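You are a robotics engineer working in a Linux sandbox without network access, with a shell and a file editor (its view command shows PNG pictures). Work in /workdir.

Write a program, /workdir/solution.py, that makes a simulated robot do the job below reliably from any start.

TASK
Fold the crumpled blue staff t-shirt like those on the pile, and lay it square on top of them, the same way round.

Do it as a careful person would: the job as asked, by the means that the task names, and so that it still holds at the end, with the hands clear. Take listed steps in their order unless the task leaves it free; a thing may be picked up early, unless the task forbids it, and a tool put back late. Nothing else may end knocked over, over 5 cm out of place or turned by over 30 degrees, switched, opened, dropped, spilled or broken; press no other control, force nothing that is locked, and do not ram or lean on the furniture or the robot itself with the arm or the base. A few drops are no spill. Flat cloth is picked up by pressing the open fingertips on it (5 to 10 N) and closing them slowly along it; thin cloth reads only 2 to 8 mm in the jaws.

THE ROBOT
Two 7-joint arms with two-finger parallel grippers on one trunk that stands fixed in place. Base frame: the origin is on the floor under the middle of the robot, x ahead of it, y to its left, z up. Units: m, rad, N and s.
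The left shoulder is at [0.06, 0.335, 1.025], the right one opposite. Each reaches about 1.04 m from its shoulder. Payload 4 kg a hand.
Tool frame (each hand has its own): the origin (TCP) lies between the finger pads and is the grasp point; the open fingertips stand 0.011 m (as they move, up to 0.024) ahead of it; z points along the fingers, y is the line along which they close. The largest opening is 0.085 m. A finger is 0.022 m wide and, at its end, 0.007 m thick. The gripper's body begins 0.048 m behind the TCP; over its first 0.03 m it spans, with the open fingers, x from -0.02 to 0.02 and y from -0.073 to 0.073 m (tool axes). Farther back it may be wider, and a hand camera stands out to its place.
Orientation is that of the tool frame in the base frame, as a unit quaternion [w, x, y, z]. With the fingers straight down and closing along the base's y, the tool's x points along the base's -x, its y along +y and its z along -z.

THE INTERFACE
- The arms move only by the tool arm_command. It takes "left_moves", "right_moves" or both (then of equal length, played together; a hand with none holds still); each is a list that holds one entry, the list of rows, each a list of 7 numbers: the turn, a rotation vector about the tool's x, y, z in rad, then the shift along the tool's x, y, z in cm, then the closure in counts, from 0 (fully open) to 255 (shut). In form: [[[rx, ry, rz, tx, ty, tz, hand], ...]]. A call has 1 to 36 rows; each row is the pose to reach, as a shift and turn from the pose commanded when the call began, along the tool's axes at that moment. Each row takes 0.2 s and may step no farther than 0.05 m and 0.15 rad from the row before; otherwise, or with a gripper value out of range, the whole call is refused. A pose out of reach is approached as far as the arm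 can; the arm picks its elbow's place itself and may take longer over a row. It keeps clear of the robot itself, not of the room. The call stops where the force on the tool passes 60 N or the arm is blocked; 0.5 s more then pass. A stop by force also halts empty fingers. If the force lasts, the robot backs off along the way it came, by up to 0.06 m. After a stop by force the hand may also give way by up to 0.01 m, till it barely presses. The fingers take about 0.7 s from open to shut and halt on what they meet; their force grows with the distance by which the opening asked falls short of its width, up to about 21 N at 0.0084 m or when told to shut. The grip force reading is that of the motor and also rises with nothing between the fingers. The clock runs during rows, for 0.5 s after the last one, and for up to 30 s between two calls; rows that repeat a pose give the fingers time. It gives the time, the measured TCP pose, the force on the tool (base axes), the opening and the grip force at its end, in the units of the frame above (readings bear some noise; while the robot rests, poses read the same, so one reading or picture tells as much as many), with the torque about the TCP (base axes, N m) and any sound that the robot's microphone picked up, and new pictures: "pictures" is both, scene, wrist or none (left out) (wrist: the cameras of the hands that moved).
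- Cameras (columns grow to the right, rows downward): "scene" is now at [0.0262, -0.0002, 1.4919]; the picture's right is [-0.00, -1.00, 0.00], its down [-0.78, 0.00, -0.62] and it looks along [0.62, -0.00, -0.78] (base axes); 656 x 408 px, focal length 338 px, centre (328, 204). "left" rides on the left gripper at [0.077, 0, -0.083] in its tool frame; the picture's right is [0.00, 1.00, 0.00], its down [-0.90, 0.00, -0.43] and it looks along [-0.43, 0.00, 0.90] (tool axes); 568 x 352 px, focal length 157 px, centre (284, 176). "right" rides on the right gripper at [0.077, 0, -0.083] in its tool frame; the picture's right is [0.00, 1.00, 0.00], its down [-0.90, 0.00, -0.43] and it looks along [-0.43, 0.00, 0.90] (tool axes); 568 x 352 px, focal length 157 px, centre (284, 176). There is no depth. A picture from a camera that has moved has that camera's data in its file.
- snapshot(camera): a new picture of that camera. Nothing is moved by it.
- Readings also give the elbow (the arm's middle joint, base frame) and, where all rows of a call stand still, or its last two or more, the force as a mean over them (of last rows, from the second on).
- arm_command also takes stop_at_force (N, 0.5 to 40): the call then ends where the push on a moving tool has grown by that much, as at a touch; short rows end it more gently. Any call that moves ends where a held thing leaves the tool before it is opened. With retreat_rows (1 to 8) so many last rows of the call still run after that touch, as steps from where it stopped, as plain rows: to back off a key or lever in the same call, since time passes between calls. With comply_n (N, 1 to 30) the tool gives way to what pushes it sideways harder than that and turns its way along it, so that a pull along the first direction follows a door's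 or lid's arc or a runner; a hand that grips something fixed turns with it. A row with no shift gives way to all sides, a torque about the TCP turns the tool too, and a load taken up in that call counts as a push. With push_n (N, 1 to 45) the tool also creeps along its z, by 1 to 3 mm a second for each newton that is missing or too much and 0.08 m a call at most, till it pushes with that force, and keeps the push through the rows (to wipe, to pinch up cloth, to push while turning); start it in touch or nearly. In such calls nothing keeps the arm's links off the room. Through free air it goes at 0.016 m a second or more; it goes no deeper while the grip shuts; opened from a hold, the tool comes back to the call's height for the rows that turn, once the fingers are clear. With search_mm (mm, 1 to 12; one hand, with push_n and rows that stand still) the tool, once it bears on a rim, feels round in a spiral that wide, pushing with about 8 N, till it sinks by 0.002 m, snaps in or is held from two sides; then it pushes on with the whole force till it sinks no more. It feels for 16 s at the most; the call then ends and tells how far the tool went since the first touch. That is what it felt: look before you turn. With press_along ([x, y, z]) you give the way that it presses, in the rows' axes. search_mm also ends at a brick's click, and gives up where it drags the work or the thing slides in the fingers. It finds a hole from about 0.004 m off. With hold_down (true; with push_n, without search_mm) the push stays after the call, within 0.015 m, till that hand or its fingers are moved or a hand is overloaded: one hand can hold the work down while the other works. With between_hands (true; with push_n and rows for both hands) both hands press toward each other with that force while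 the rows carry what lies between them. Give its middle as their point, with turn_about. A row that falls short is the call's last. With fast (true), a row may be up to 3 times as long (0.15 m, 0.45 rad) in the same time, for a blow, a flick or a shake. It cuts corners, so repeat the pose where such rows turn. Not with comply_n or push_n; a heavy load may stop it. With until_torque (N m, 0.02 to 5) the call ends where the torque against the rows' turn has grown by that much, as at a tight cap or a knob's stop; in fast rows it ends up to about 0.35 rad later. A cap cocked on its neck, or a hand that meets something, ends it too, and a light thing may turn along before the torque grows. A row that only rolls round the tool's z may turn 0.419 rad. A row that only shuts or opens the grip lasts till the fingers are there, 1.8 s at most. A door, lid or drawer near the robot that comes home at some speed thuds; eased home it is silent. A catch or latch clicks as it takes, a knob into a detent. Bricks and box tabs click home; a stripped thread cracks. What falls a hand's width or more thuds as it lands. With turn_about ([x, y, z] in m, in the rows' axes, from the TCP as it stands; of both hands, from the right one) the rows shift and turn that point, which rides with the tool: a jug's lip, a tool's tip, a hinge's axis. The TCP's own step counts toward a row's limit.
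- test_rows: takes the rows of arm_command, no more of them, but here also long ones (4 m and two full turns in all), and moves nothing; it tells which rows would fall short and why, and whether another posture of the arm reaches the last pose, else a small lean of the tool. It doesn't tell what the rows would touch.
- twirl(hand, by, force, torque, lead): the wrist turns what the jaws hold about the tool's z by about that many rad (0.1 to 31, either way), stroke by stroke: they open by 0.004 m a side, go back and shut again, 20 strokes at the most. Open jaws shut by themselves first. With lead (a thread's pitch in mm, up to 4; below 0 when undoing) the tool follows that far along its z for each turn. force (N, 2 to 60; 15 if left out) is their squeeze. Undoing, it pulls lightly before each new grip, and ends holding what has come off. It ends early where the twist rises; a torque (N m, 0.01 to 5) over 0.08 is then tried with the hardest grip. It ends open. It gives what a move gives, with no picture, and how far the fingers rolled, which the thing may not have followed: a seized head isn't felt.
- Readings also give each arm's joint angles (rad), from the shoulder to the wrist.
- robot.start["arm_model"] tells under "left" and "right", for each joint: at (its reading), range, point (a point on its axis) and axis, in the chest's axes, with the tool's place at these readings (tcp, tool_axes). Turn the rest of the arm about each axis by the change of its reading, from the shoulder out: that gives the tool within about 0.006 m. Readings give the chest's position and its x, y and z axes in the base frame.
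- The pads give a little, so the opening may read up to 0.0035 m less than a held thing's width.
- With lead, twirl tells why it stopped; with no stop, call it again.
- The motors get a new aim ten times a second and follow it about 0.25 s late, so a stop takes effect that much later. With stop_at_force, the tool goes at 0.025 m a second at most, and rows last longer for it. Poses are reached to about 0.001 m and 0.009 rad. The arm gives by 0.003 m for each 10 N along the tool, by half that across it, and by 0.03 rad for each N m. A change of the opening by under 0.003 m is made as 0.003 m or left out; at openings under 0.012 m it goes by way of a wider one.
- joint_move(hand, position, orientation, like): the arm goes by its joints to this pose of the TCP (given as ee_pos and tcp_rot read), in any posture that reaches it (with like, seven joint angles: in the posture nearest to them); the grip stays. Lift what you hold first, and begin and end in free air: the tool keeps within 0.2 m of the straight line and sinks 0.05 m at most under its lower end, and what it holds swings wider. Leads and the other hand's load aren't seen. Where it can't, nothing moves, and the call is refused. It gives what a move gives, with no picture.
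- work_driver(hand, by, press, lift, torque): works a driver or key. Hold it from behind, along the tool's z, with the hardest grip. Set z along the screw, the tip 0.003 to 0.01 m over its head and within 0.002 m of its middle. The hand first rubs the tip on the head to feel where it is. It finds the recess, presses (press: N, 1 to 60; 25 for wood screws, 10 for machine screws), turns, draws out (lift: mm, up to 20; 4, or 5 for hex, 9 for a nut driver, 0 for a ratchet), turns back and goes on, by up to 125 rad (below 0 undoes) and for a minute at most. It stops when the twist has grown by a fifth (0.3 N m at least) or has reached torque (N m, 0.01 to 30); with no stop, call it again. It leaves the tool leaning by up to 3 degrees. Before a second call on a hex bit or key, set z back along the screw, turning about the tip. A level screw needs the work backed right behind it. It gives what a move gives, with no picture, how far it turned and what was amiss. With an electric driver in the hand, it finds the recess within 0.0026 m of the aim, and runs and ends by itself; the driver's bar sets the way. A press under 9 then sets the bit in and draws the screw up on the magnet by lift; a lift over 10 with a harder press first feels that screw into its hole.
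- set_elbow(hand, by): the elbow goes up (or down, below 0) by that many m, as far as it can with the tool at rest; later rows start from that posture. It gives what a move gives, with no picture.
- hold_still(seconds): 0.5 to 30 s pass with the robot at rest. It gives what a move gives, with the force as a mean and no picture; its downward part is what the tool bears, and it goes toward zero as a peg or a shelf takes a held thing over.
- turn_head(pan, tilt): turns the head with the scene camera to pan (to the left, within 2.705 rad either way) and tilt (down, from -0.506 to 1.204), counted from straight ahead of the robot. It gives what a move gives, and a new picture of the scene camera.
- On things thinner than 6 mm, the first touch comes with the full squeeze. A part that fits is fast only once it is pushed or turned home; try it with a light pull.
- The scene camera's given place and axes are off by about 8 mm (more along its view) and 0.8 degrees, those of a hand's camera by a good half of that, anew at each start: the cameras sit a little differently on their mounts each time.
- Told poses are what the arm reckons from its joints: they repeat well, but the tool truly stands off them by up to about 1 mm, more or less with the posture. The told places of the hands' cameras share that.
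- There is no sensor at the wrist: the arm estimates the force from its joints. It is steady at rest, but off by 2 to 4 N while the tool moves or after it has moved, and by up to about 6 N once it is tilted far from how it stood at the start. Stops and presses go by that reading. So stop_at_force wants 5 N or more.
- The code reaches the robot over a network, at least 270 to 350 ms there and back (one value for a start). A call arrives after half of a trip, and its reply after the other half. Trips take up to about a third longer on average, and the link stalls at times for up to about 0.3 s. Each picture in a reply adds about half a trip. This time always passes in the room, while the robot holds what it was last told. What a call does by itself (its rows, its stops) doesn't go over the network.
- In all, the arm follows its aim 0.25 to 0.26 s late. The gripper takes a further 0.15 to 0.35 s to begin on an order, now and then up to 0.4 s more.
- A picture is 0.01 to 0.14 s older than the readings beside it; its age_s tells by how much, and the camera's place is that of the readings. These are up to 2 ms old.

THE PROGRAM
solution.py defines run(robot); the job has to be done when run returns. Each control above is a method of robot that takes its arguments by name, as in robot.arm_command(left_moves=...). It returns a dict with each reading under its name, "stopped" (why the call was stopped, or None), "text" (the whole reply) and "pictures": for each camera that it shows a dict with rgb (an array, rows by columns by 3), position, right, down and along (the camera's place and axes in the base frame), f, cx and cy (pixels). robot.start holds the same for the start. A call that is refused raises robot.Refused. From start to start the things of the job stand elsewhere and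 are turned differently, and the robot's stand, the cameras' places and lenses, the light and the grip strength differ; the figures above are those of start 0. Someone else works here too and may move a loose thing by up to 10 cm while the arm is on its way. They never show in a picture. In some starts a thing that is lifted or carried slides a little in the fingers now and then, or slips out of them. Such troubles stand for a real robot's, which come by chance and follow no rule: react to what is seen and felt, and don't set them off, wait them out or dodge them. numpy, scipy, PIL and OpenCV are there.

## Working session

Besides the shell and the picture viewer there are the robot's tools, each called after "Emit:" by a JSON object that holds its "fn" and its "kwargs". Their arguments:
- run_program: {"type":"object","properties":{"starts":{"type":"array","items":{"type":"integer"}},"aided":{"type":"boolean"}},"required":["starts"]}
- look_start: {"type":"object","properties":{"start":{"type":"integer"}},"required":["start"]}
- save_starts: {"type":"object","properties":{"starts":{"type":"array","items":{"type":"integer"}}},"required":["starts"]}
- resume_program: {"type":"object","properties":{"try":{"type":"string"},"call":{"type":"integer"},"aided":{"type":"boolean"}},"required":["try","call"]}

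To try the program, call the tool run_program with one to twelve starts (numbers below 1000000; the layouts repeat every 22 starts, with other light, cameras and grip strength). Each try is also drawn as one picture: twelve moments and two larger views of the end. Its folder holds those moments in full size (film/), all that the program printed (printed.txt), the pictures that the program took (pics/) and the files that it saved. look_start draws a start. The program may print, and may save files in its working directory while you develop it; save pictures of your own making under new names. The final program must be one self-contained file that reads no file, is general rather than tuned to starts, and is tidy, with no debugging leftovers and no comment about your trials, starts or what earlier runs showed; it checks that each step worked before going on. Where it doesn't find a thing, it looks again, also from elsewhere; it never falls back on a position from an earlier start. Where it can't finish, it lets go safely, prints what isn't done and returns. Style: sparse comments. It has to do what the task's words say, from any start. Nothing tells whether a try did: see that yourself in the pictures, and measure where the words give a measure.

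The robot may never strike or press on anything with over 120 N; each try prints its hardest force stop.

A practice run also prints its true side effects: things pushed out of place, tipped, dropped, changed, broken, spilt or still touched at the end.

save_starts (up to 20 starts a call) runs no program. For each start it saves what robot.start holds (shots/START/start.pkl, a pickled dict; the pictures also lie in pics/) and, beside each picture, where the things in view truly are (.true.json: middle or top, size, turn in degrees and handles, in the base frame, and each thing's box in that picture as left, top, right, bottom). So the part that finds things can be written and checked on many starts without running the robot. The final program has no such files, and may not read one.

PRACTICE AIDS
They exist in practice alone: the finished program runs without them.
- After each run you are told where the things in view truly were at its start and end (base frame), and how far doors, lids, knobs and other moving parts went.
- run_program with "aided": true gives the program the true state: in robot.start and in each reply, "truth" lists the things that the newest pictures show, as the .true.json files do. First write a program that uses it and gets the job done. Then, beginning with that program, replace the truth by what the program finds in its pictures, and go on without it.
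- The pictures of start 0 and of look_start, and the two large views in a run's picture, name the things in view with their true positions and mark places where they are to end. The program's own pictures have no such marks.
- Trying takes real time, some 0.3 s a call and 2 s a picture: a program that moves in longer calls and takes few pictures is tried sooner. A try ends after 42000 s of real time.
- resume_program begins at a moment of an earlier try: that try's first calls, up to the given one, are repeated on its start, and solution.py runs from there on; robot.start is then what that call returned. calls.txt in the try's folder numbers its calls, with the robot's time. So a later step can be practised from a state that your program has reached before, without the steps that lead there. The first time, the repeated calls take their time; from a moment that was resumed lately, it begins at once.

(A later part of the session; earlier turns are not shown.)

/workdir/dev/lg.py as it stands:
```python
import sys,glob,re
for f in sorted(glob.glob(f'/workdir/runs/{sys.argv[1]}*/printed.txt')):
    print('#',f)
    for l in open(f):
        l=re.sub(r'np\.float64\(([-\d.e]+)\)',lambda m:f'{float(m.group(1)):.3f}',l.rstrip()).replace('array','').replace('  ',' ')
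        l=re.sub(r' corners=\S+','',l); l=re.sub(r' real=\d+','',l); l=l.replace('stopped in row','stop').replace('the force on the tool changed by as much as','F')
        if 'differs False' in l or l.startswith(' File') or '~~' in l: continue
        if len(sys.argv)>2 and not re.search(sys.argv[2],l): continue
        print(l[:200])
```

View /workdir/runs/021_start0/film.png

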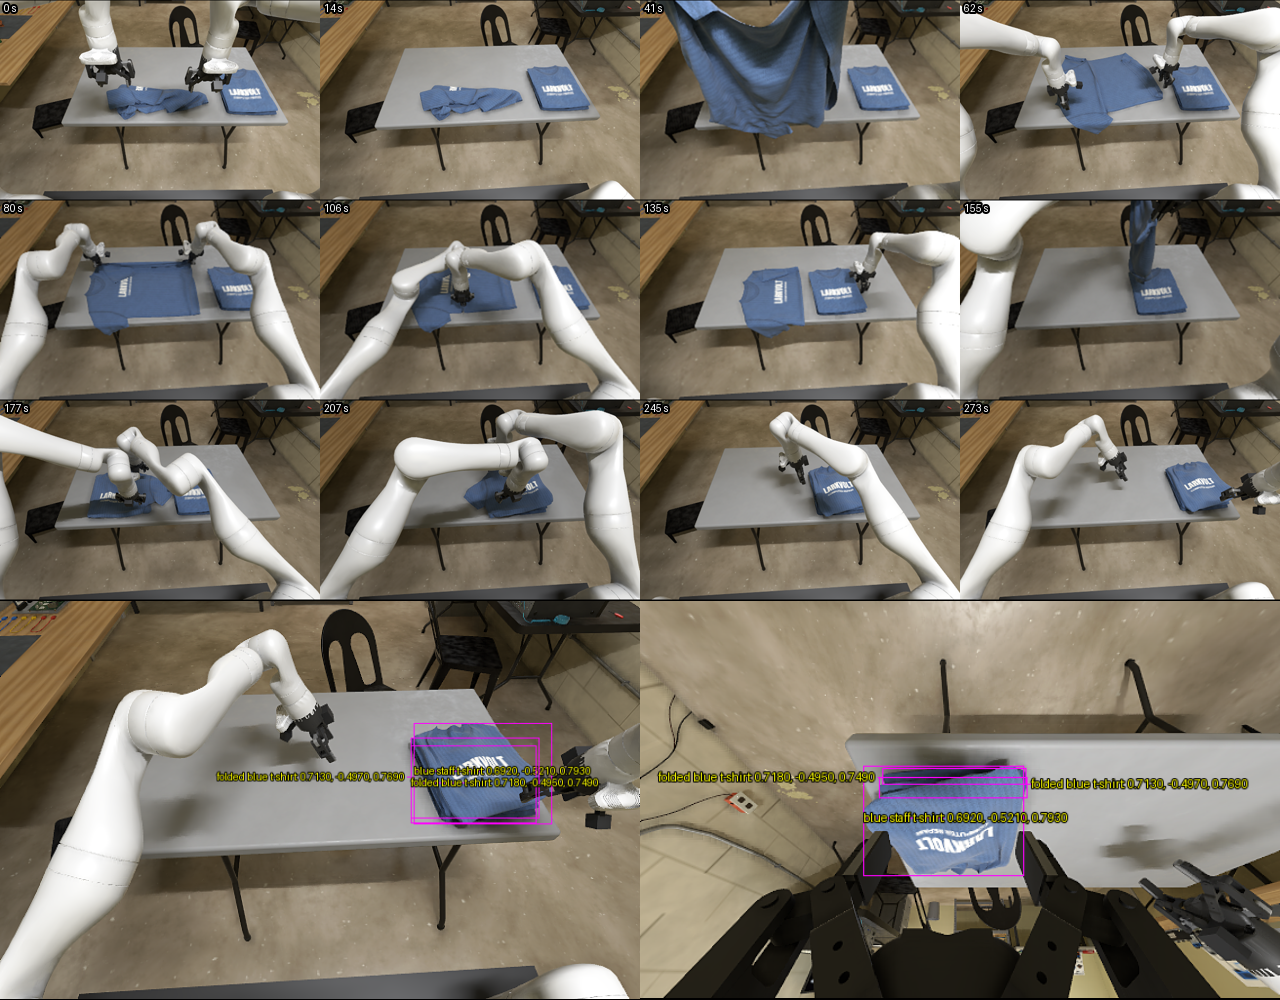

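```bash
cd /workdir; python3 dev/lg.py 021_start0 | cut -c1-230; ls runs/021_start0/pics | grep png | tr '\n' ' '
```

```text
# /workdir/runs/021_start0/printed.txt
CROSS_REACH (0.198, 0.125)
[survey] t=4.0 | l [0.639 0.16 1.04 ] e=1/3 F=[-1. 2. -0.] g=85.2 | r [ 0.66 -0.42 1.04] e=0/3 F=[-0. 3. 1.] g=85.2
[survey] t=10.4 | l [0.64 0.16 1.04] e=0/4 F=[2. 1. 0.] g=85.2 | r [ 0.66 -0.42 1.04] e=0/6 F=[-1. 0. 2.] g=85.2
[survey] t=14.2 | l [0.481 0.62 1.05 ] e=1/5 F=[-0. 3. 0.] g=85.2 | r [ 0.421 -0.68  1.05 ] e=1/5 F=[-1. 1. 1.] g=85.2
[feel_table] t=19.2 | l [0.68 0.37 0.781] e=1/5 F=[-0. 3. -0.] g=0.0
[feel_table] t=21.8 stop 9 (left hand): F was asked; the c | l [0.681 0.37 0.748] e=0/5 F=[1. 1. 2.] g=0.0
 == find_pile None (([ 0.706, -0.5 ]), 1.200)
 == survey None (0.741, 0.772, 0.483, 0.505)
[look] t=25.7 | l [0.48 0.621 1.048] e=2/9 F=[0. 2. 1.] g=0.0 | r [ 0.421 -0.68  1.05 ] e=1/3 F=[-1. 0. 0.] g=85.2
   top_z=0.801 own_corners=[[0.542,-0.045,0.742],[0.545,-0.078,0.742],[0.507,0.159,0.742],[0.59,0.282,0.747]] lies_open=0.27 neck=[0.721,0.218,0.745]
   pile [0.71, -0.504, 0.769] -89.0
 == find_pile None (([ 0.71 , -0.503]), 1.200)
 == lying_flat None
 == corner_spots ({'left': ([0.589, 0.257]), 'right': ([ 0.563, -0.068])}, {'left': 1.491, 'right': -1.651})
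[grab] t=31.4 | l [0.588 0.258 0.842] e=2/10 F=[ 0. 2. -1.] g=42.4 | r [ 0.564 -0.068 0.839] e=2/4 F=[-2. 2. -0.] g=41.6
[grab] t=33.3 | l [0.589 0.257 0.754] e=4/10 F=[1. 2. 5.] g=42.4 | r [ 0.566 -0.067 0.753] e=4/8 F=[-1. 0. 8.] g=42.8
[grab] t=36.1 | l [0.59 0.257 0.754] e=0/12 F=[2. 2. 6.] g=3.6 | r [ 0.563 -0.067 0.756] e=0/11 F=[-1. -0. 6.] g=6.4
[lift] t=40.6 | l [0.389 0.238 1.417] e=5/7 F=[ 2. 2. -0.] g=3.6 | r [ 0.39 -0.087 1.418] e=4/7 F=[-0. 1. -0.] g=4.8
[stretch] t=44.9 stop 17 (left hand): F was asked; the | l [0.393 0.309 1.42 ] e=0/7 F=[ 1. -1. -1.] g=3.6 | r [ 0.392 -0.16  1.421] e=0/12 F=[ 0. 3. -1.] g=4.4
[lay] t=50.3 | l [0.973 0.313 0.798] e=6/5 F=[1. 0. 1.] g=3.2 | r [ 0.972 -0.161 0.797] e=4/7 F=[0. 4. 0.] g=4.0
[lay] t=51.7 | l [1.002 0.308 0.765] e=1/7 F=[ 1. -0. 2.] g=3.2 | r [ 1.002 -0.159 0.764] e=2/3 F=[0. 3. 2.] g=4.0
[look] t=58.2 | l [0.478 0.619 1.051] e=3/9 F=[0. 2. 0.] g=41.2 | r [ 0.417 -0.678 1.049] e=4/7 F=[-1. 2. 0.] g=42.0
   top_z=0.768 own_corners=[[0.972,-0.07,0.765],[0.649,-0.264,0.763],[0.465,0.118,0.658],[1.044,0.333,0.763]] lies_open=0.84 neck=[0.688,0.332,0.742]
 == find_pile None (([ 0.71 , -0.503]), 1.200)
 == lying_flat None
 == side_spots ({'left': ([0.534, 0.225]), 'right': ([ 0.651, -0.275])}, {'left': 1.800, 'right': -1.342})
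[grab] t=62.5 | l [0.537 0.228 0.838] e=5/10 F=[-0. 3. 0.] g=50.8 | r [ 0.654 -0.277 0.839] e=4/9 F=[-0. 1. 1.] g=49.2
[grab] t=64.3 | l [0.534 0.226 0.75 ] e=1/10 F=[0. 1. 1.] g=50.8 | r [ 0.651 -0.275 0.75 ] e=1/8 F=[-0. 2. 2.] g=49.2
[grab] t=68.4 | l [0.535 0.226 0.75 ] e=0/12 F=[1. 3. 8.] g=3.6 | r [ 0.652 -0.274 0.751] e=0/10 F=[0. 2. 7.] g=4.4
[lift] t=72.5 | l [0.391 0.296 1.347] e=6/13 F=[2. 3. 0.] g=3.2 | r [ 0.392 -0.21  1.346] e=5/10 F=[1. 1. 0.] g=4.0
[stretch] t=75.2 | l [0.392 0.34 1.35 ] e=2/6 F=[ 0. -1. -0.] g=3.2 | r [ 0.392 -0.251 1.351] e=1/6 F=[ 0. 5. -0.] g=4.0
[lay] t=80.3 | l [0.907 0.335 0.797] e=5/7 F=[ 0. -0. -0.] g=3.2 | r [ 0.906 -0.253 0.796] e=3/7 F=[-1. 4. 1.] g=4.0
[lay] t=81.7 | l [0.938 0.339 0.766] e=0/5 F=[1. 1. 1.] g=3.2 | r [ 0.938 -0.251 0.767] e=1/4 F=[-1. 3. 0.] g=4.0
[look] t=87.4 | l [0.48 0.623 1.049] e=4/8 F=[ 2. 2. -0.] g=41.2 | r [ 0.418 -0.677 1.051] e=4/7 F=[-1. 1. 1.] g=42.0
   top_z=0.773 own_corners=[[0.556,-0.255,0.742],[0.96,-0.238,0.773],[0.809,0.262,0.752],[0.461,0.27,0.699]] lies_open=0.83 neck=[0.79,0.396,0.742]
 == find_pile None (([ 0.71 , -0.503]), 1.300)
 == lying_flat (([0.79 , 0.408]), 90.000)
 == cross_spots ({'left': ([0.915, 0.055]), 'right': ([0.592, 0.055])}, {'left': 3.142, 'right': -3.142})
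 == spread (([0.79 , 0.408]), 90.000)
 == cross_spots ({'left': ([0.915, 0.055]), 'right': ([0.592, 0.055])}, {'left': 3.142, 'right': -3.142})
[grab] t=97.1 | l [0.914 0.053 0.843] e=3/3 F=[-1. 5. -0.] g=50.4 | r [0.597 0.052 0.84 ] e=6/9 F=[-2. 2. 0.] g=48.0
[grab] t=99.2 | l [0.915 0.054 0.755] e=0/7 F=[0. 3. 1.] g=50.4 | r [0.592 0.055 0.75 ] e=0/9 F=[-2. -0. 0.] g=48.0
[grab] t=106.2 | l [0.92 0.053 0.755] e=0/11 F=[-0. 4. 8.] g=7.2 | r [0.592 0.055 0.75 ] e=0/11 F=[-0. -1. 9.] g=3.6
[lift] t=110.7 | l [0.839 0.42 1.119] e=8/21 F=[-1. 2. -0.] g=4.0 | r [0.508 0.421 1.116] e=9/10 F=[-0. 2. -1.] g=3.6
[stretch] t=112.8 stop 4 (right hand): F was asked; the | l [0.851 0.421 1.126] e=0/7 F=[-2. 4. 0.] g=4.0 | r [0.495 0.419 1.126] e=0/12 F=[ 3. 0. -1.] g=3.6
[lay] t=116.7 | l [0.846 0.017 0.791] e=4/10 F=[-2. 3. 2.] g=4.0 | r [0.495 0.02 0.79 ] e=2/8 F=[0. 1. 1.] g=3.6
[lay] t=118.2 | l [ 0.846 -0.031 0.763] e=2/9 F=[1. 4. 3.] g=4.0 | r [ 0.495 -0.029 0.764] e=2/6 F=[ 1. 2. -0.] g=3.6
[look] t=124.2 | l [0.485 0.624 1.045] e=8/12 F=[-0. 1. -1.] g=42.0 | r [ 0.423 -0.681 1.05 ] e=3/8 F=[-2. 1. 1.] g=41.6
   top_z=0.777 own_corners=[[0.472,0.221,0.729],[0.905,0.173,0.742],[0.821,0.192,0.771],[0.461,0.161,0.624]] lies_open=0.42 neck=[0.709,0.297,0.742]
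   pile [0.71, -0.504, 0.769] -89.0
 == find_pile None (([ 0.71 , -0.503]), 1.300)
[slide_pile] t=128.1 | r [ 0.714 -0.695 0.858] e=2/8 F=[-0. 0. 0.] g=85.2
[slide_pile] t=130.1 | r [ 0.714 -0.697 0.766] e=1/7 F=[-2. 1. 0.] g=85.2
[slide_pile] t=131.5 | r [ 0.714 -0.697 0.741] e=1/7 F=[-0. 2. 1.] g=85.2
[slide_pile] t=135.3 | r [ 0.706 -0.409 0.742] e=2/3 F=[-1. -1. 2.] g=85.2
[look] t=139.8 | l [0.479 0.621 1.05 ] e=1/10 F=[0. 1. 1.] g=42.0 | r [ 0.423 -0.682 1.049] e=3/9 F=[-0. 1. 1.] g=85.2
   top_z=0.777 own_corners=[[0.472,0.221,0.729],[0.905,0.173,0.742],[0.821,0.192,0.771],[0.461,0.161,0.624]] lies_open=0.42 neck=[0.709,0.297,0.742]
 == find_pile None (([ 0.698, -0.254]), 4.100)
 == mark (([0.694, 0.076]), 90.600)
 == measure_fold (([0.694, 0.076]), 90.600) 0.13495780080556868
[grab] t=144.9 | r [ 0.558 -0.033 0.843] e=5/2 F=[-2. 0. 1.] g=58.4 | l [0.557 0.205 0.843] e=4/11 F=[0. 1. 0.] g=56.8
[grab] t=146.7 | r [ 0.562 -0.034 0.749] e=1/3 F=[-2. 1. 2.] g=58.8 | l [0.56 0.206 0.75 ] e=1/8 F=[0. 2. 3.] g=57.2
[grab] t=149.6 | r [ 0.564 -0.032 0.753] e=0/8 F=[-2. -0. 10.] g=6.4 | l [0.562 0.205 0.753] e=0/18 F=[ 1. 0. 11.] g=6.8
[lift] t=155.1 | l [ 0.775 -0.138 1.256] e=8/10 F=[0. 3. 1.] g=6.0 | r [ 0.543 -0.142 1.253] e=8/8 F=[-0. 1. -1.] g=5.6
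[stretch] t=156.9 stop 3 (left hand): F was asked; the c | l [ 0.784 -0.142 1.261] e=0/14 F=[-1. 5. 2.] g=6.0 | r [ 0.54 -0.142 1.26 ] e=0/6 F=[ 2. 0. -1.] g=5.6
[lay] t=161.6 | l [0.785 0.275 0.802] e=3/13 F=[-1. 1. -0.] g=6.0 | r [0.542 0.277 0.803] e=3/8 F=[-0. 1. 2.] g=5.6
[lay] t=163.1 | l [0.782 0.33 0.762] e=1/5 F=[0. 2. 2.] g=6.0 | r [0.543 0.33 0.762] e=1/4 F=[-0. 0. 5.] g=5.6
[look] t=171.0 | l [0.48 0.621 1.049] e=2/4 F=[ 0. 3. -0.] g=42.0 | r [ 0.421 -0.679 1.046] e=4/5 F=[-3. 1. 2.] g=41.6
   top_z=0.782 own_corners=[[0.816,0.277,0.743],[0.8,-0.001,0.741],[0.716,-0.103,0.771],[0.746,0.176,0.741]] lies_open=0.42 neck=[0.871,0.206,0.742]
 == mark (([0.667, 0.219]), -4.300)
 == measure_fold (([0.667, 0.219]), -4.300) 0.14868691116571425
[grab] t=177.2 | l [0.536 0.096 0.84 ] e=1/6 F=[-0. 2. 1.] g=57.2 | r [0.775 0.078 0.842] e=1/4 F=[-1. 0. -1.] g=59.6
[grab] t=178.8 | l [0.536 0.096 0.751] e=1/4 F=[1. 3. 4.] g=57.2 | r [0.775 0.077 0.758] e=5/5 F=[1. 1. 2.] g=59.6
[grab] t=182.5 | l [0.537 0.096 0.754] e=0/9 F=[2. 2. 9.] g=4.0 | r [0.777 0.081 0.755] e=0/11 F=[ 1. 4. 11.] g=7.2
[lift] t=186.0 | l [0.519 0.083 1.255] e=6/7 F=[ 2. 2. -1.] g=3.6 | r [0.762 0.095 1.251] e=10/17 F=[-1. 0. -0.] g=6.8
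[stretch] t=187.9 stop 3 (left hand): F was asked; the c | l [0.514 0.08 1.259] e=0/13 F=[4. 3. 0.] g=3.6 | r [0.766 0.1  1.261] e=0/6 F=[-3. -1. -0.] g=6.8
[lay] t=191.7 | l [ 0.542 -0.347 0.846] e=9/7 F=[4. 3. 2.] g=3.6 | r [ 0.797 -0.328 0.842] e=4/12 F=[-4. 2. 0.] g=6.8
[lay] t=193.2 | l [ 0.548 -0.399 0.802] e=2/6 F=[1. 5. 2.] g=3.6 | r [ 0.799 -0.381 0.804] e=2/6 F=[-3. 1. 2.] g=6.8
[look] t=201.0 | l [0.486 0.62 1.041] e=11/14 F=[-1. 1. 1.] g=41.6 | r [ 0.42 -0.678 1.054] e=4/8 F=[-1. 0. 3.] g=41.6
   top_z=0.82 own_corners=[[0.766,-0.059,0.742],[0.781,-0.313,0.789],[0.726,-0.228,0.78],[0.676,0.035,0.741]] lies_open=0.41 neck=[0.865,-0.265,0.781]
 == mark (([ 0.659, -0.285]), 15.700)
[grab] t=207.3 | l [ 0.507 -0.154 0.886] e=0/11 F=[-0. 4. 1.] g=58.0 | r [ 0.738 -0.127 0.875] e=5/8 F=[-1. -1. 1.] g=58.0
[grab] t=209.2 | l [ 0.505 -0.154 0.792] e=3/13 F=[0. 3. 1.] g=58.0 | r [ 0.737 -0.125 0.792] e=1/7 F=[-1. 0. 1.] g=58.0
[grab] t=215.2 | l [ 0.508 -0.157 0.789] e=0/10 F=[-1. 2. 10.] g=2.4 | r [ 0.739 -0.126 0.793] e=0/9 F=[-2. -2. 10.] g=4.8
[grab] t=217.0 | r [ 0.737 -0.126 0.81 ] e=10/6 F=[-0. -1. 0.] g=65.2
[grab] t=218.0 | r [ 0.739 -0.126 0.792] e=1/6 F=[-1. -0. 1.] g=65.2
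[grab] t=221.3 | r [ 0.741 -0.124 0.793] e=0/7 F=[-2. 0. 11.] g=6.4
[lift] t=224.3 | l [ 0.522 -0.36  1.002] e=8/7 F=[2. 4. 1.] g=2.4 | r [ 0.755 -0.347 1.002] e=9/6 F=[-2. 1. 0.] g=6.0
[stretch] t=226.0 | l [ 0.513 -0.361 1.01 ] e=4/7 F=[4. 3. 2.] g=2.4 | r [ 0.768 -0.345 1.009] e=1/12 F=[-5. 1. -2.] g=6.0
[lay] t=231.7 | l [ 0.502 -0.22  0.837] e=2/8 F=[4. 2. 2.] g=2.4 | r [ 0.757 -0.199 0.834] e=2/6 F=[-4. 1. 1.] g=6.0
[lay] t=233.1 | l [ 0.497 -0.158 0.802] e=1/10 F=[4. 2. 1.] g=2.4 | r [ 0.753 -0.14  0.802] e=1/6 F=[-4. 1. 0.] g=6.0
[look] t=240.2 | l [0.48 0.62 1.05] e=1/6 F=[-0. 2. 1.] g=42.4 | r [ 0.419 -0.679 1.047] e=4/11 F=[-1. 1. 1.] g=42.0
   top_z=0.825 own_corners=[[0.765,-0.223,0.788],[0.78,-0.309,0.785],[0.727,-0.227,0.78],[0.721,-0.266,0.784]] lies_open=0.29 neck=[0.854,-0.253,0.804]
 == mark (([ 0.676, -0.269]), 13.800)
[slide_pile] t=244.5 | r [ 0.685 -0.06  0.862] e=3/8 F=[-1. 0. -0.] g=85.2
[slide_pile] t=246.4 | r [ 0.685 -0.06  0.767] e=1/10 F=[-1. 0. 2.] g=85.2
[slide_pile] t=247.8 | r [ 0.685 -0.06  0.743] e=1/13 F=[-0. 1. 2.] g=85.2
[slide_pile] t=251.7 | r [ 0.704 -0.349 0.745] e=3/7 F=[-0. 2. 3.] g=85.2
[look] t=256.3 | l [0.48 0.62 1.049] e=1/7 F=[-1. 2. 1.] g=42.4 | r [ 0.422 -0.678 1.049] e=3/6 F=[-2. 1. 1.] g=85.2
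   top_z=0.825 own_corners=[[0.781,-0.469,0.788],[0.796,-0.554,0.785],[0.743,-0.472,0.78],[0.738,-0.512,0.784]] lies_open=0.29 neck=[0.872,-0.499,0.804]
 == mark (([ 0.691, -0.516]), 14.100)
[closeups] t=261.0 | r [ 0.651 -0.502 0.999] e=2/5 F=[-2. 1. 2.] g=85.2
[closeups] t=267.2 | r [ 0.442 -0.5  0.862] e=2/5 F=[0. 1. 3.] g=85.2
[closeups] t=272.4 | r [ 0.442 -0.5  0.951] e=2/6 F=[-0. 1. 1.] g=85.2 | l [ 0.711 -0.08  0.858] e=3/6 F=[-0. 3. 0.] g=85.2
000_left.png 000_right.png 000_scene.png 001_scene.png 002_left.png 002_right.png 003_left.png 003_right.png 005_scene.png 009_scene.png 010_scene.png 019_scene.png 020_scene.png 025_scene.png 029_scene.png 030_scene.png 035_scene.png 038_scene.png 039_scene.png 044_scene.png 045_scene.png 050_scene.png 053_scene.png 054_scene.png 058_scene.png 061_scene.png 062_scene.png 070_scene.png 075_scene.png 076_scene.png 080_scene.png 081_right.png 082_right.png 083_left.png 083_right.png 
```

```bash
cd /workdir/dev; cat tops.py; python3 lg.py 021_start5 'look|==|SAID|grab|TEXT|own' | cut -c1-200; ls ../runs/021_start5/pics | grep png | tr '\n' ' '
```

```text
import sys,glob,os
from vis import *
# tops.py cols res run:pic,pic ... ; a pic with ! is shown raw
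cols=int(sys.argv[1]); res=float(sys.argv[2]); ims=[]
for a in sys.argv[3:]:
    r,ps=a.split(':'); run=glob.glob(f'/workdir/runs/{r}*')[0]
    for p in ps.split(','):
        raw=p.endswith('!'); p=p.rstrip('!')
        f=f'{run}/pics/{p}.png' if '_' in p else f'{run}/pics/{int(p):03d}_scene.png'
        box=eval(os.environ.get('BOX','(0.38,1.2,-0.45,0.66)'))
        t=top(load(f),z=float(os.environ.get('Z',0.742)),x=box[:2],y=box[2:],res=res)
        if raw: t=cv2.resize(load(f)['rgb'],t.shape[1::-1],interpolation=cv2.INTER_CUBIC)
        cv2.putText(t,f'{r} {p}',(40,t.shape[0]-6),0,0.45,(255,0,255),1); ims.append(t)
while len(ims)%cols: ims.append(ims[0]*0)
Image.fromarray(np.vstack([np.hstack(ims[i:i+cols]) for i in range(0,len(ims),cols)])).save('/workdir/pics/t.png')
# /workdir/runs/021_start5/printed.txt
 == find_pile None (([ 0.702, -0.502]), 1.100)
 == survey None (0.741, 0.772, 0.480, 0.505)
[look] t=26.4 | l [0.481 0.62 1.048] e=2/7 F=[ 0. -2. 0.] g=0.0 | r [ 0.42 -0.68 1.05] e=0/5 F=[ 1. 3. -2.] g=85.1
   top_z=0.801 own_corners=[[0.603,-0.049,0.742],[0.611,-0.081,0.742],[0.541,0.149,0.742],[0.606,0.282,0.747]] lies_open=0.27 neck=[0.745,0.236,0.745]
 == find_pile None (([ 0.706, -0.505]), 1.000)
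 == lying_flat None
 == corner_spots ({'left': ([0.611, 0.258]), 'right': ([ 0.625, -0.065])}, {'left': 1.614, 'right': -1.527})
[grab] t=31.5 | l [0.609 0.259 0.841] e=2/7 F=[-2. -1. 1.] g=42.0 | r [ 0.625 -0.065 0.843] e=2/7 F=[ 2. 2. -4.] g=41.7
[grab] t=33.3 | l [0.613 0.257 0.753] e=4/8 F=[-0. -2. 6.] g=42.3 | r [ 0.625 -0.064 0.754] e=4/4 F=[ 1. -0. 2.] g=42.0
[grab] t=38.1 | l [0.611 0.26 0.754] e=0/6 F=[-2. 0. 8.] g=3.1 | r [ 0.627 -0.065 0.755] e=0/9 F=[ 3. -0. 6.] g=5.6
[look] t=60.2 | l [0.479 0.619 1.051] e=2/10 F=[-1. -2. 1.] g=42.3 | r [ 0.417 -0.677 1.049] e=4/9 F=[-1. 2. -3.] g=42.0
   top_z=0.772 own_corners=[[0.975,-0.112,0.749],[0.6,-0.256,0.743],[0.461,0.1,0.667],[1.039,0.28,0.761]] lies_open=0.82 neck=[0.707,0.314,0.742]
 == find_pile None (([ 0.706, -0.505]), 1.200)
 == lying_flat None
 == side_spots ({'left': ([0.538, 0.205]), 'right': ([ 0.629, -0.244])}, {'left': 1.771, 'right': -1.371})
[grab] t=65.0 | l [0.54 0.205 0.841] e=2/9 F=[-0. -2. 2.] g=51.2 | r [ 0.632 -0.247 0.839] e=5/11 F=[-1. 1. -2.] g=50.7
[grab] t=67.5 | l [0.54 0.206 0.75 ] e=2/9 F=[-1. -0. 0.] g=48.4 | r [ 0.629 -0.244 0.75 ] e=0/11 F=[ 0. 2. -2.] g=50.7
[grab] t=74.8 | l [0.54 0.205 0.75 ] e=0/7 F=[-3. -1. 8.] g=3.9 | r [ 0.632 -0.243 0.75 ] e=0/19 F=[0. 2. 8.] g=7.3
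[look] t=95.2 | l [0.478 0.618 1.049] e=3/6 F=[ 0. -1. 1.] g=42.0 | r [ 0.421 -0.682 1.047] e=3/6 F=[-1. 3. -2.] g=41.7
   top_z=0.769 own_corners=[[0.516,-0.259,0.743],[0.928,-0.249,0.747],[0.796,0.306,0.753],[0.465,0.296,0.688]] lies_open=0.79 neck=[0.791,0.389,0.742]
 == find_pile None (([ 0.706, -0.505]), 1.100)
 == lying_flat None
 == side_spots ({'left': ([0.583, 0.335]), 'right': ([ 0.546, -0.232])}, {'left': 1.505, 'right': -1.637})
[grab] t=100.1 | l [0.586 0.336 0.841] e=3/9 F=[ 0. -2. 1.] g=50.7 | r [ 0.544 -0.231 0.843] e=3/3 F=[-0. 2. -2.] g=50.4
[grab] t=102.7 | l [0.583 0.335 0.751] e=1/10 F=[-1. -1. 1.] g=50.7 | r [ 0.546 -0.231 0.749] e=1/4 F=[-1. 2. -2.] g=50.4
[grab] t=110.1 | l [0.585 0.335 0.75 ] e=0/10 F=[-3. -0. 8.] g=3.9 | r [ 0.549 -0.231 0.75 ] e=0/11 F=[-1. 2. 8.] g=5.3
[look] t=129.8 | l [0.48 0.621 1.051] e=2/10 F=[-0. -2. 1.] g=41.7 | r [ 0.419 -0.677 1.053] e=4/10 F=[ 1. 2. -4.] g=42.0
   top_z=0.764 own_corners=[[0.93,-0.283,0.745],[0.537,-0.265,0.743],[0.462,0.265,0.695],[0.819,0.259,0.745]] lies_open=0.84 neck=[0.778,0.392,0.742]
 == find_pile None (([ 0.706, -0.505]), 1.100)
 == lying_flat None
 == side_spots ({'left': ([0.579, 0.326]), 'right': ([ 0.57 , -0.241])}, {'left': 1.555, 'right': -1.586})
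[grab] t=134.7 | l [0.58 0.329 0.84 ] e=3/11 F=[-1. -0. -1.] g=50.7 | r [ 0.572 -0.244 0.838] e=5/11 F=[-0. 1. -2.] g=50.7
[grab] t=136.7 | l [0.579 0.327 0.75 ] e=1/11 F=[ 0. -1. -0.] g=50.7 | r [ 0.57 -0.242 0.751] e=1/11 F=[-2. 0. -1.] g=50.7
[grab] t=143.7 | l [0.581 0.327 0.75 ] e=0/16 F=[-2. -2. 9.] g=3.6 | r [ 0.57 -0.242 0.751] e=0/14 F=[-3. 1. 8.] g=7.3
[look] t=161.8 | l [0.48 0.618 1.053] e=4/5 F=[ 0. -2. -1.] g=41.7 | r [ 0.418 -0.679 1.054] e=4/6 F=[ 1. 1. -3.] g=41.7
   top_z=0.763 own_corners=[[0.538,-0.269,0.742],[0.94,-0.269,0.746],[0.829,0.261,0.752],[0.462,0.269,0.703]] lies_open=0.85 neck=[0.793,0.394,0.742]
 == find_pile None (([ 0.706, -0.505]), 1.100)
 == lying_flat (([0.793, 0.405]), 88.200)
 == cross_spots ({'left': ([0.95 , 0.047]), 'right': ([0.584, 0.059])}, {'left': 3.111, 'right': -3.172})
 == spread (([0.793, 0.405]), 88.200)
 == cross_spots ({'left': ([0.95 , 0.047]), 'right': ([0.584, 0.059])}, {'left': 3.111, 'right': -3.172})
[grab] t=171.7 | l [0.951 0.051 0.837] e=6/9 F=[-2. -2. 1.] g=50.4 | r [0.59 0.056 0.837] e=7/9 F=[-1. 2. -4.] g=50.4
[grab] t=174.1 | l [0.95 0.047 0.756] e=0/9 F=[ 0. -2. 3.] g=50.4 | r [0.584 0.058 0.749] e=1/10 F=[ 0. 1. -3.] g=50.4
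[grab] t=177.6 | l [0.953 0.048 0.757] e=0/9 F=[-2. -2. 8.] g=6.4 | r [0.582 0.06 0.75 ] e=0/11 F=[-0. 1. 9.] g=3.6
[look] t=195.3 | l [0.485 0.622 1.049] e=6/11 F=[-2. -2. -0.] g=42.3 | r [ 0.423 -0.68  1.049] e=3/6 F=[-1. 2. -3.] g=41.7
   top_z=0.784 own_corners=[[0.525,0.201,0.747],[0.89,0.202,0.743],[0.863,0.157,0.768],[0.475,0.172,0.661]] lies_open=0.43 neck=[0.74,0.272,0.742]
 == find_pile None (([ 0.706, -0.504]), 1.200)
[look] t=210.7 | l [0.479 0.621 1.049] e=1/10 F=[ 0. -1. 2.] g=42.3 | r [ 0.424 -0.681 1.05 ] e=4/8 F=[-1. 1. -3.] g=85.1
   top_z=0.784 own_corners=[[0.525,0.201,0.747],[0.89,0.202,0.743],[0.863,0.157,0.768],[0.475,0.172,0.661]] lies_open=0.43 neck=[0.74,0.272,0.742]
 == find_pile None (([ 0.696, -0.251]), 3.800)
 == mark (([0.705, 0.057]), 86.600)
 == measure_fold (([0.705, 0.057]), 86.600) 0.13639413118362426
[grab] t=216.1 | r [ 0.561 -0.044 0.841] e=5/5 F=[ 1. 0. -3.] g=59.9 | l [0.576 0.195 0.841] e=4/9 F=[-1. -1. -1.] g=59.1
[grab] t=218.7 | r [ 0.565 -0.044 0.751] e=1/7 F=[-1. 3. -1.] g=57.1 | l [0.58 0.195 0.75 ] e=0/10 F=[-1. -2. 3.] g=59.1
[grab] t=222.2 | r [ 0.568 -0.042 0.752] e=0/6 F=[ 0. 2. 10.] g=6.7 | l [0.581 0.194 0.753] e=0/8 F=[-2. -2. 10.] g=6.7
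[look] t=242.6 | l [0.48 0.621 1.051] e=2/7 F=[-0. -1. 2.] g=41.7 | r [ 0.418 -0.679 1.047] e=3/4 F=[-3. 0. -2.] g=41.2
   top_z=0.782 own_corners=[[0.81,0.279,0.742],[0.809,0.045,0.741],[0.688,-0.097,0.774],[0.733,0.201,0.741]] lies_open=0.41 neck=[0.851,0.19,0.742]
 == mark (([0.656, 0.223]), -5.200)
 == measure_fold (([0.656, 0.223]), -5.200) 0.1409619927406311
[grab] t=248.9 | l [0.53 0.102 0.84 ] e=2/9 F=[-1. -1. 1.] g=58.5 | r [0.771 0.078 0.841] e=1/2 F=[-0. 1. -1.] g=59.1
[grab] t=251.4 | l [0.53 0.102 0.752] e=2/9 F=[-1. -3. 1.] g=58.5 | r [0.77 0.078 0.755] e=2/2 F=[ 0. 1. -1.] g=57.1
[grab] t=255.3 | l [0.531 0.102 0.754] e=0/9 F=[-0. -2. 8.] g=4.8 | r [0.774 0.082 0.755] e=0/13 F=[-2. 2. 10.] g=6.7
[look] t=273.7 | l [0.479 0.619 1.052] e=3/6 F=[-0. -1. 0.] g=41.7 | r [ 0.422 -0.681 1.05 ] e=2/12 F=[ 0. 0. -3.] g=42.0
   top_z=0.818 own_corners=[[0.77,-0.07,0.742],[0.839,-0.351,0.79],[0.724,-0.231,0.78],[0.683,0.037,0.741]] lies_open=0.38 neck=[0.852,-0.286,0.781]
 == mark (([ 0.659, -0.29 ]), 16.300)
[grab] t=281.1 | l [ 0.511 -0.161 0.887] e=0/15 F=[-1. -3. 1.] g=58.5 | r [ 0.743 -0.129 0.876] e=4/10 F=[-0. 1. -1.] g=56.8
[grab] t=283.7 | l [ 0.511 -0.16  0.79 ] e=1/4 F=[-1. -2. 1.] g=58.5 | r [ 0.742 -0.127 0.79 ] e=1/10 F=[ 0. 2. -1.] g=56.8
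[grab] t=291.2 | l [ 0.511 -0.164 0.789] e=0/14 F=[-3. -4. 10.] g=2.5 | r [ 0.745 -0.124 0.794] e=0/10 F=[-1. 4. 10.] g=6.4
[look] t=307.2 | l [0.48 0.62 1.05] e=0/9 F=[-1. 0. -1.] g=41.2 | r [ 0.42 -0.68  1.046] e=4/14 F=[ 1. 1. -3.] g=41.7
   top_z=0.825 own_corners=[[0.784,-0.221,0.783],[0.837,-0.35,0.788],[0.708,-0.248,0.795],[0.726,-0.26,0.799]] lies_open=0.28 neck=[0.85,-0.274,0.789]
 == mark (([ 0.666, -0.282]), 14.000)
[look] t=323.3 | l [0.48 0.619 1.05 ] e=1/9 F=[-2. -1. 2.] g=41.2 | r [ 0.422 -0.677 1.05 ] e=4/4 F=[-0. 1. -2.] g=85.1
   top_z=0.825 own_corners=[[0.799,-0.471,0.782],[0.851,-0.601,0.789],[0.723,-0.497,0.795],[0.741,-0.509,0.799]] lies_open=0.29 neck=[0.865,-0.524,0.79]
 == mark (([ 0.678, -0.536]), 13.700)
000_left.png 000_right.png 000_scene.png 001_scene.png 002_left.png 002_right.png 003_left.png 003_right.png 005_scene.png 009_scene.png 010_scene.png 020_scene.png 021_scene.png 026_scene.png 030_scene.png 031_scene.png 036_scene.png 040_scene.png 041_scene.png 046_scene.png 049_scene.png 050_scene.png 055_scene.png 058_scene.png 059_scene.png 063_scene.png 064_scene.png 068_scene.png 071_scene.png 072_scene.png 076_scene.png 079_scene.png 080_scene.png 084_scene.png 087_scene.png 088_scene.png 092_scene.png 093_right.png 094_right.png 095_left.png 095_right.png 
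```

```bash
cd /workdir/dev; Z=0.745 BOX="(0.42,1.1,-0.45,0.55)" python3 tops.py 3 0.002 021_start0:19,29,38,53 021_start5:20,30,40,49,58,71; cp ../pics/t.png ../pics/t1.png; Z=0.79 BOX="(0.42,0.97,-0.5,0.1)" python3 tops.py 3 0.0012 021_start0:61,75,081_right! 021_start5:79,87,093_right!
```

```text
(no output)
```

View /workdir/pics/t1.png

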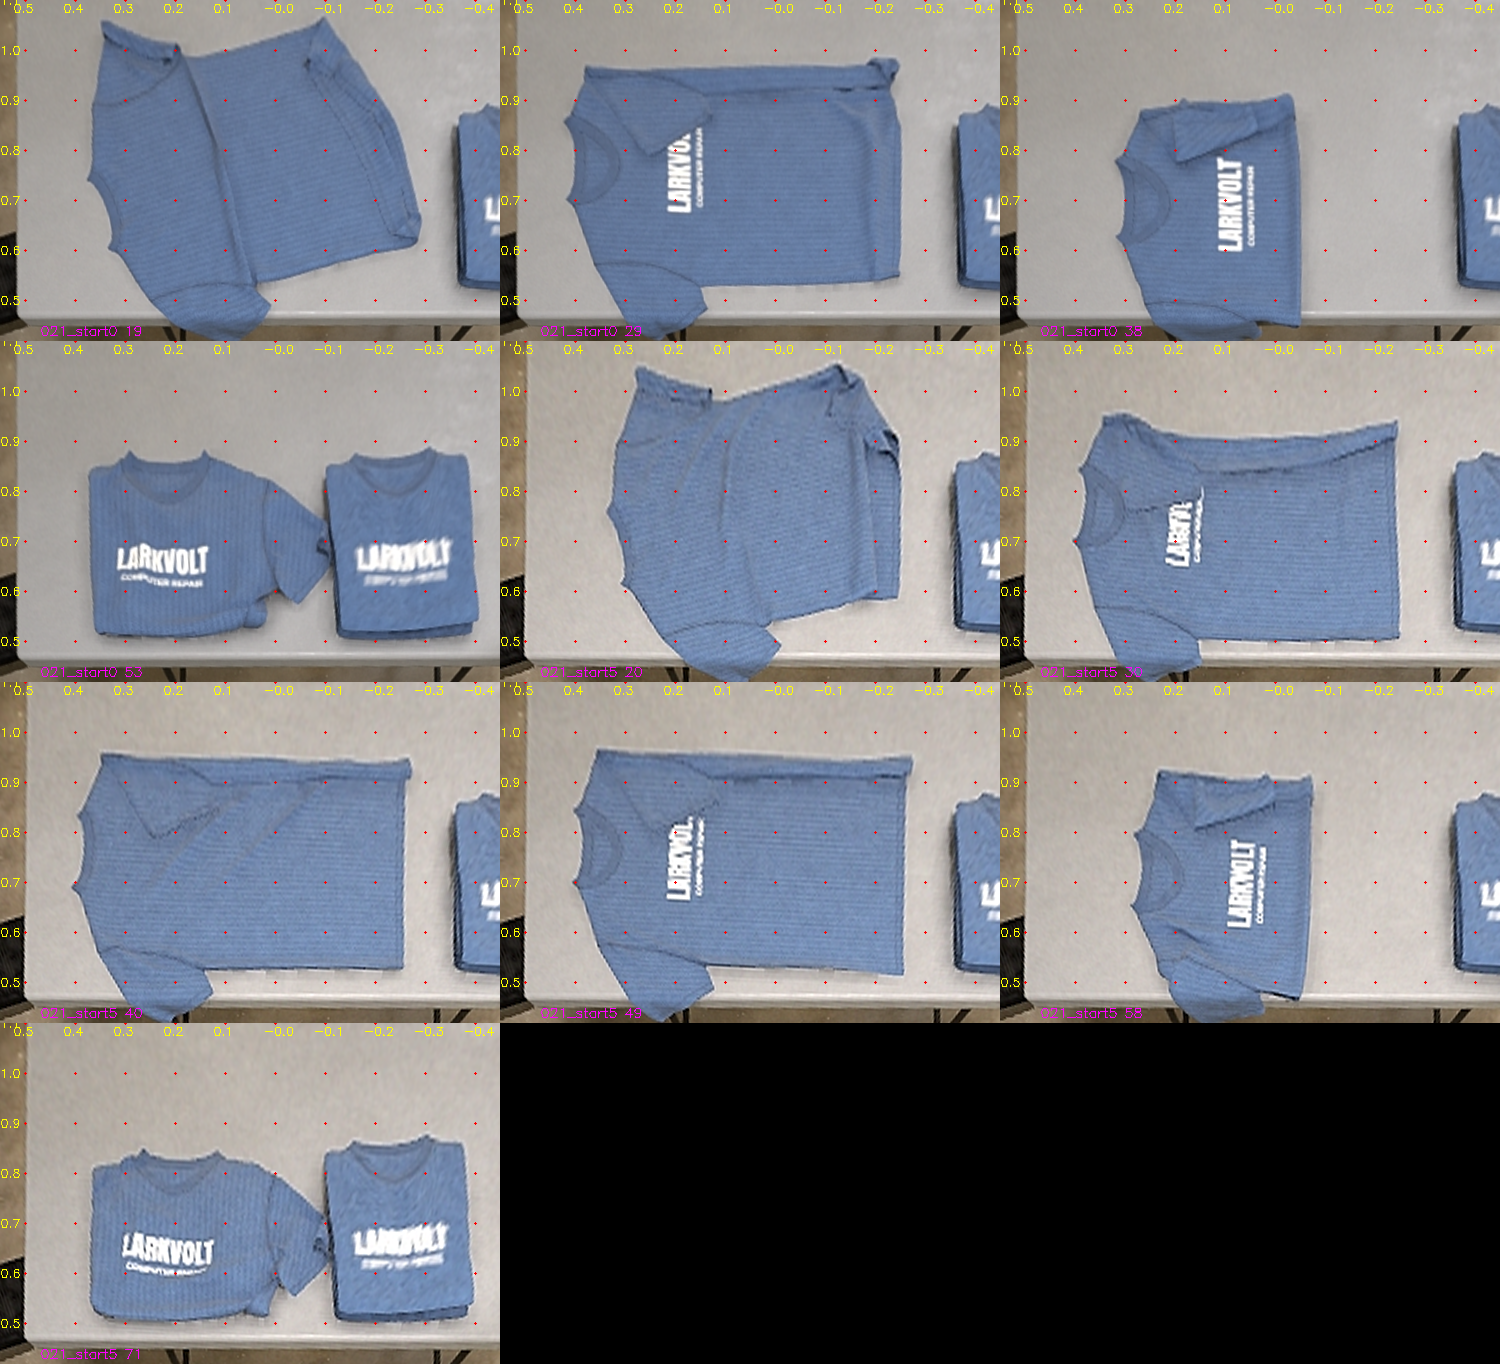

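View /workdir/pics/t.png

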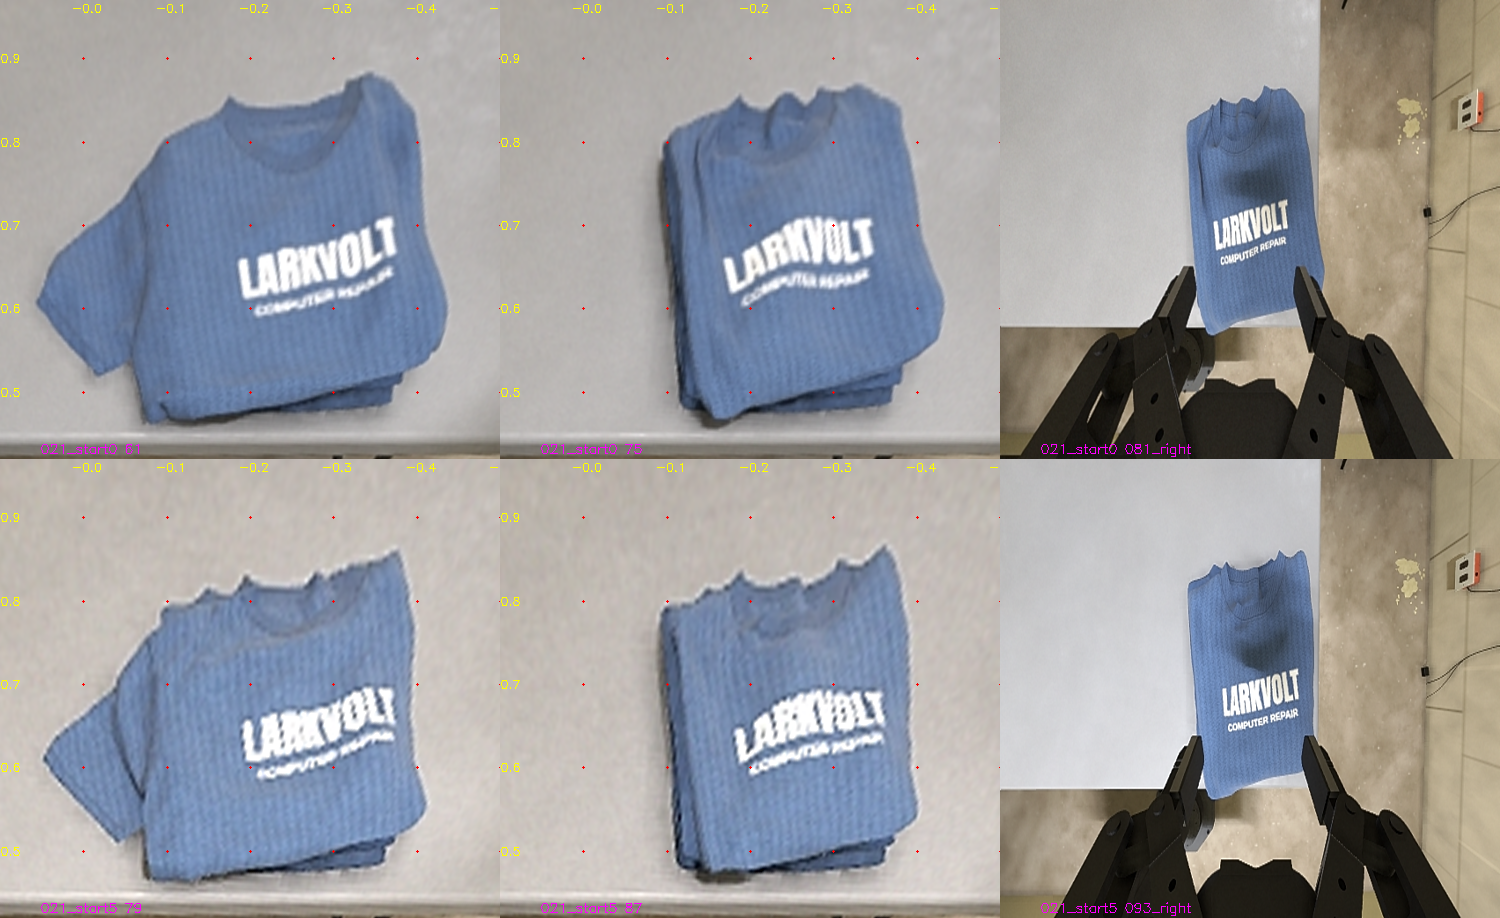

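```bash
cd /workdir/dev; Z=0.80 BOX="(0.42,0.97,-0.75,-0.25)" python3 tops.py 2 0.001 021_start0:081_right 021_start5:093_right; cp ../pics/t.png ../pics/t1.png; python3 - <<'E'
from PIL import Image
import numpy as np
ims=[Image.open(f'/workdir/runs/{r}/pics/{p}.png').convert('RGB') for r,p in (('021_start0','082_right'),('021_start0','083_left'),('021_start5','094_right'),('021_start5','095_left'))]
ims=[np.array(i.crop((114,30,454,260)).resize((748,506),Image.BICUBIC)) for i in ims]
Image.fromarray(np.vstack([np.hstack(ims[:2]),np.hstack(ims[2:])])).save('/workdir/pics/t.png')
E
sed -n 58,75p ../runs/021_start0/calls.txt | cut -c1-250; grep -c SAID ../runs/021_start0/printed.txt
```

```text
58 221.3 s arm_command
59 224.3 s arm_command
60 226.0 s arm_command
61 227.8 s arm_command
62 229.3 s arm_command
63 231.7 s arm_command
64 233.1 s arm_command
65 240.2 s arm_command
66 244.5 s arm_command
67 246.4 s arm_command
68 247.8 s arm_command
69 251.7 s arm_command
70 256.3 s arm_command
71 261.0 s arm_command
72 267.2 s arm_command
73 272.4 s arm_command
0
```

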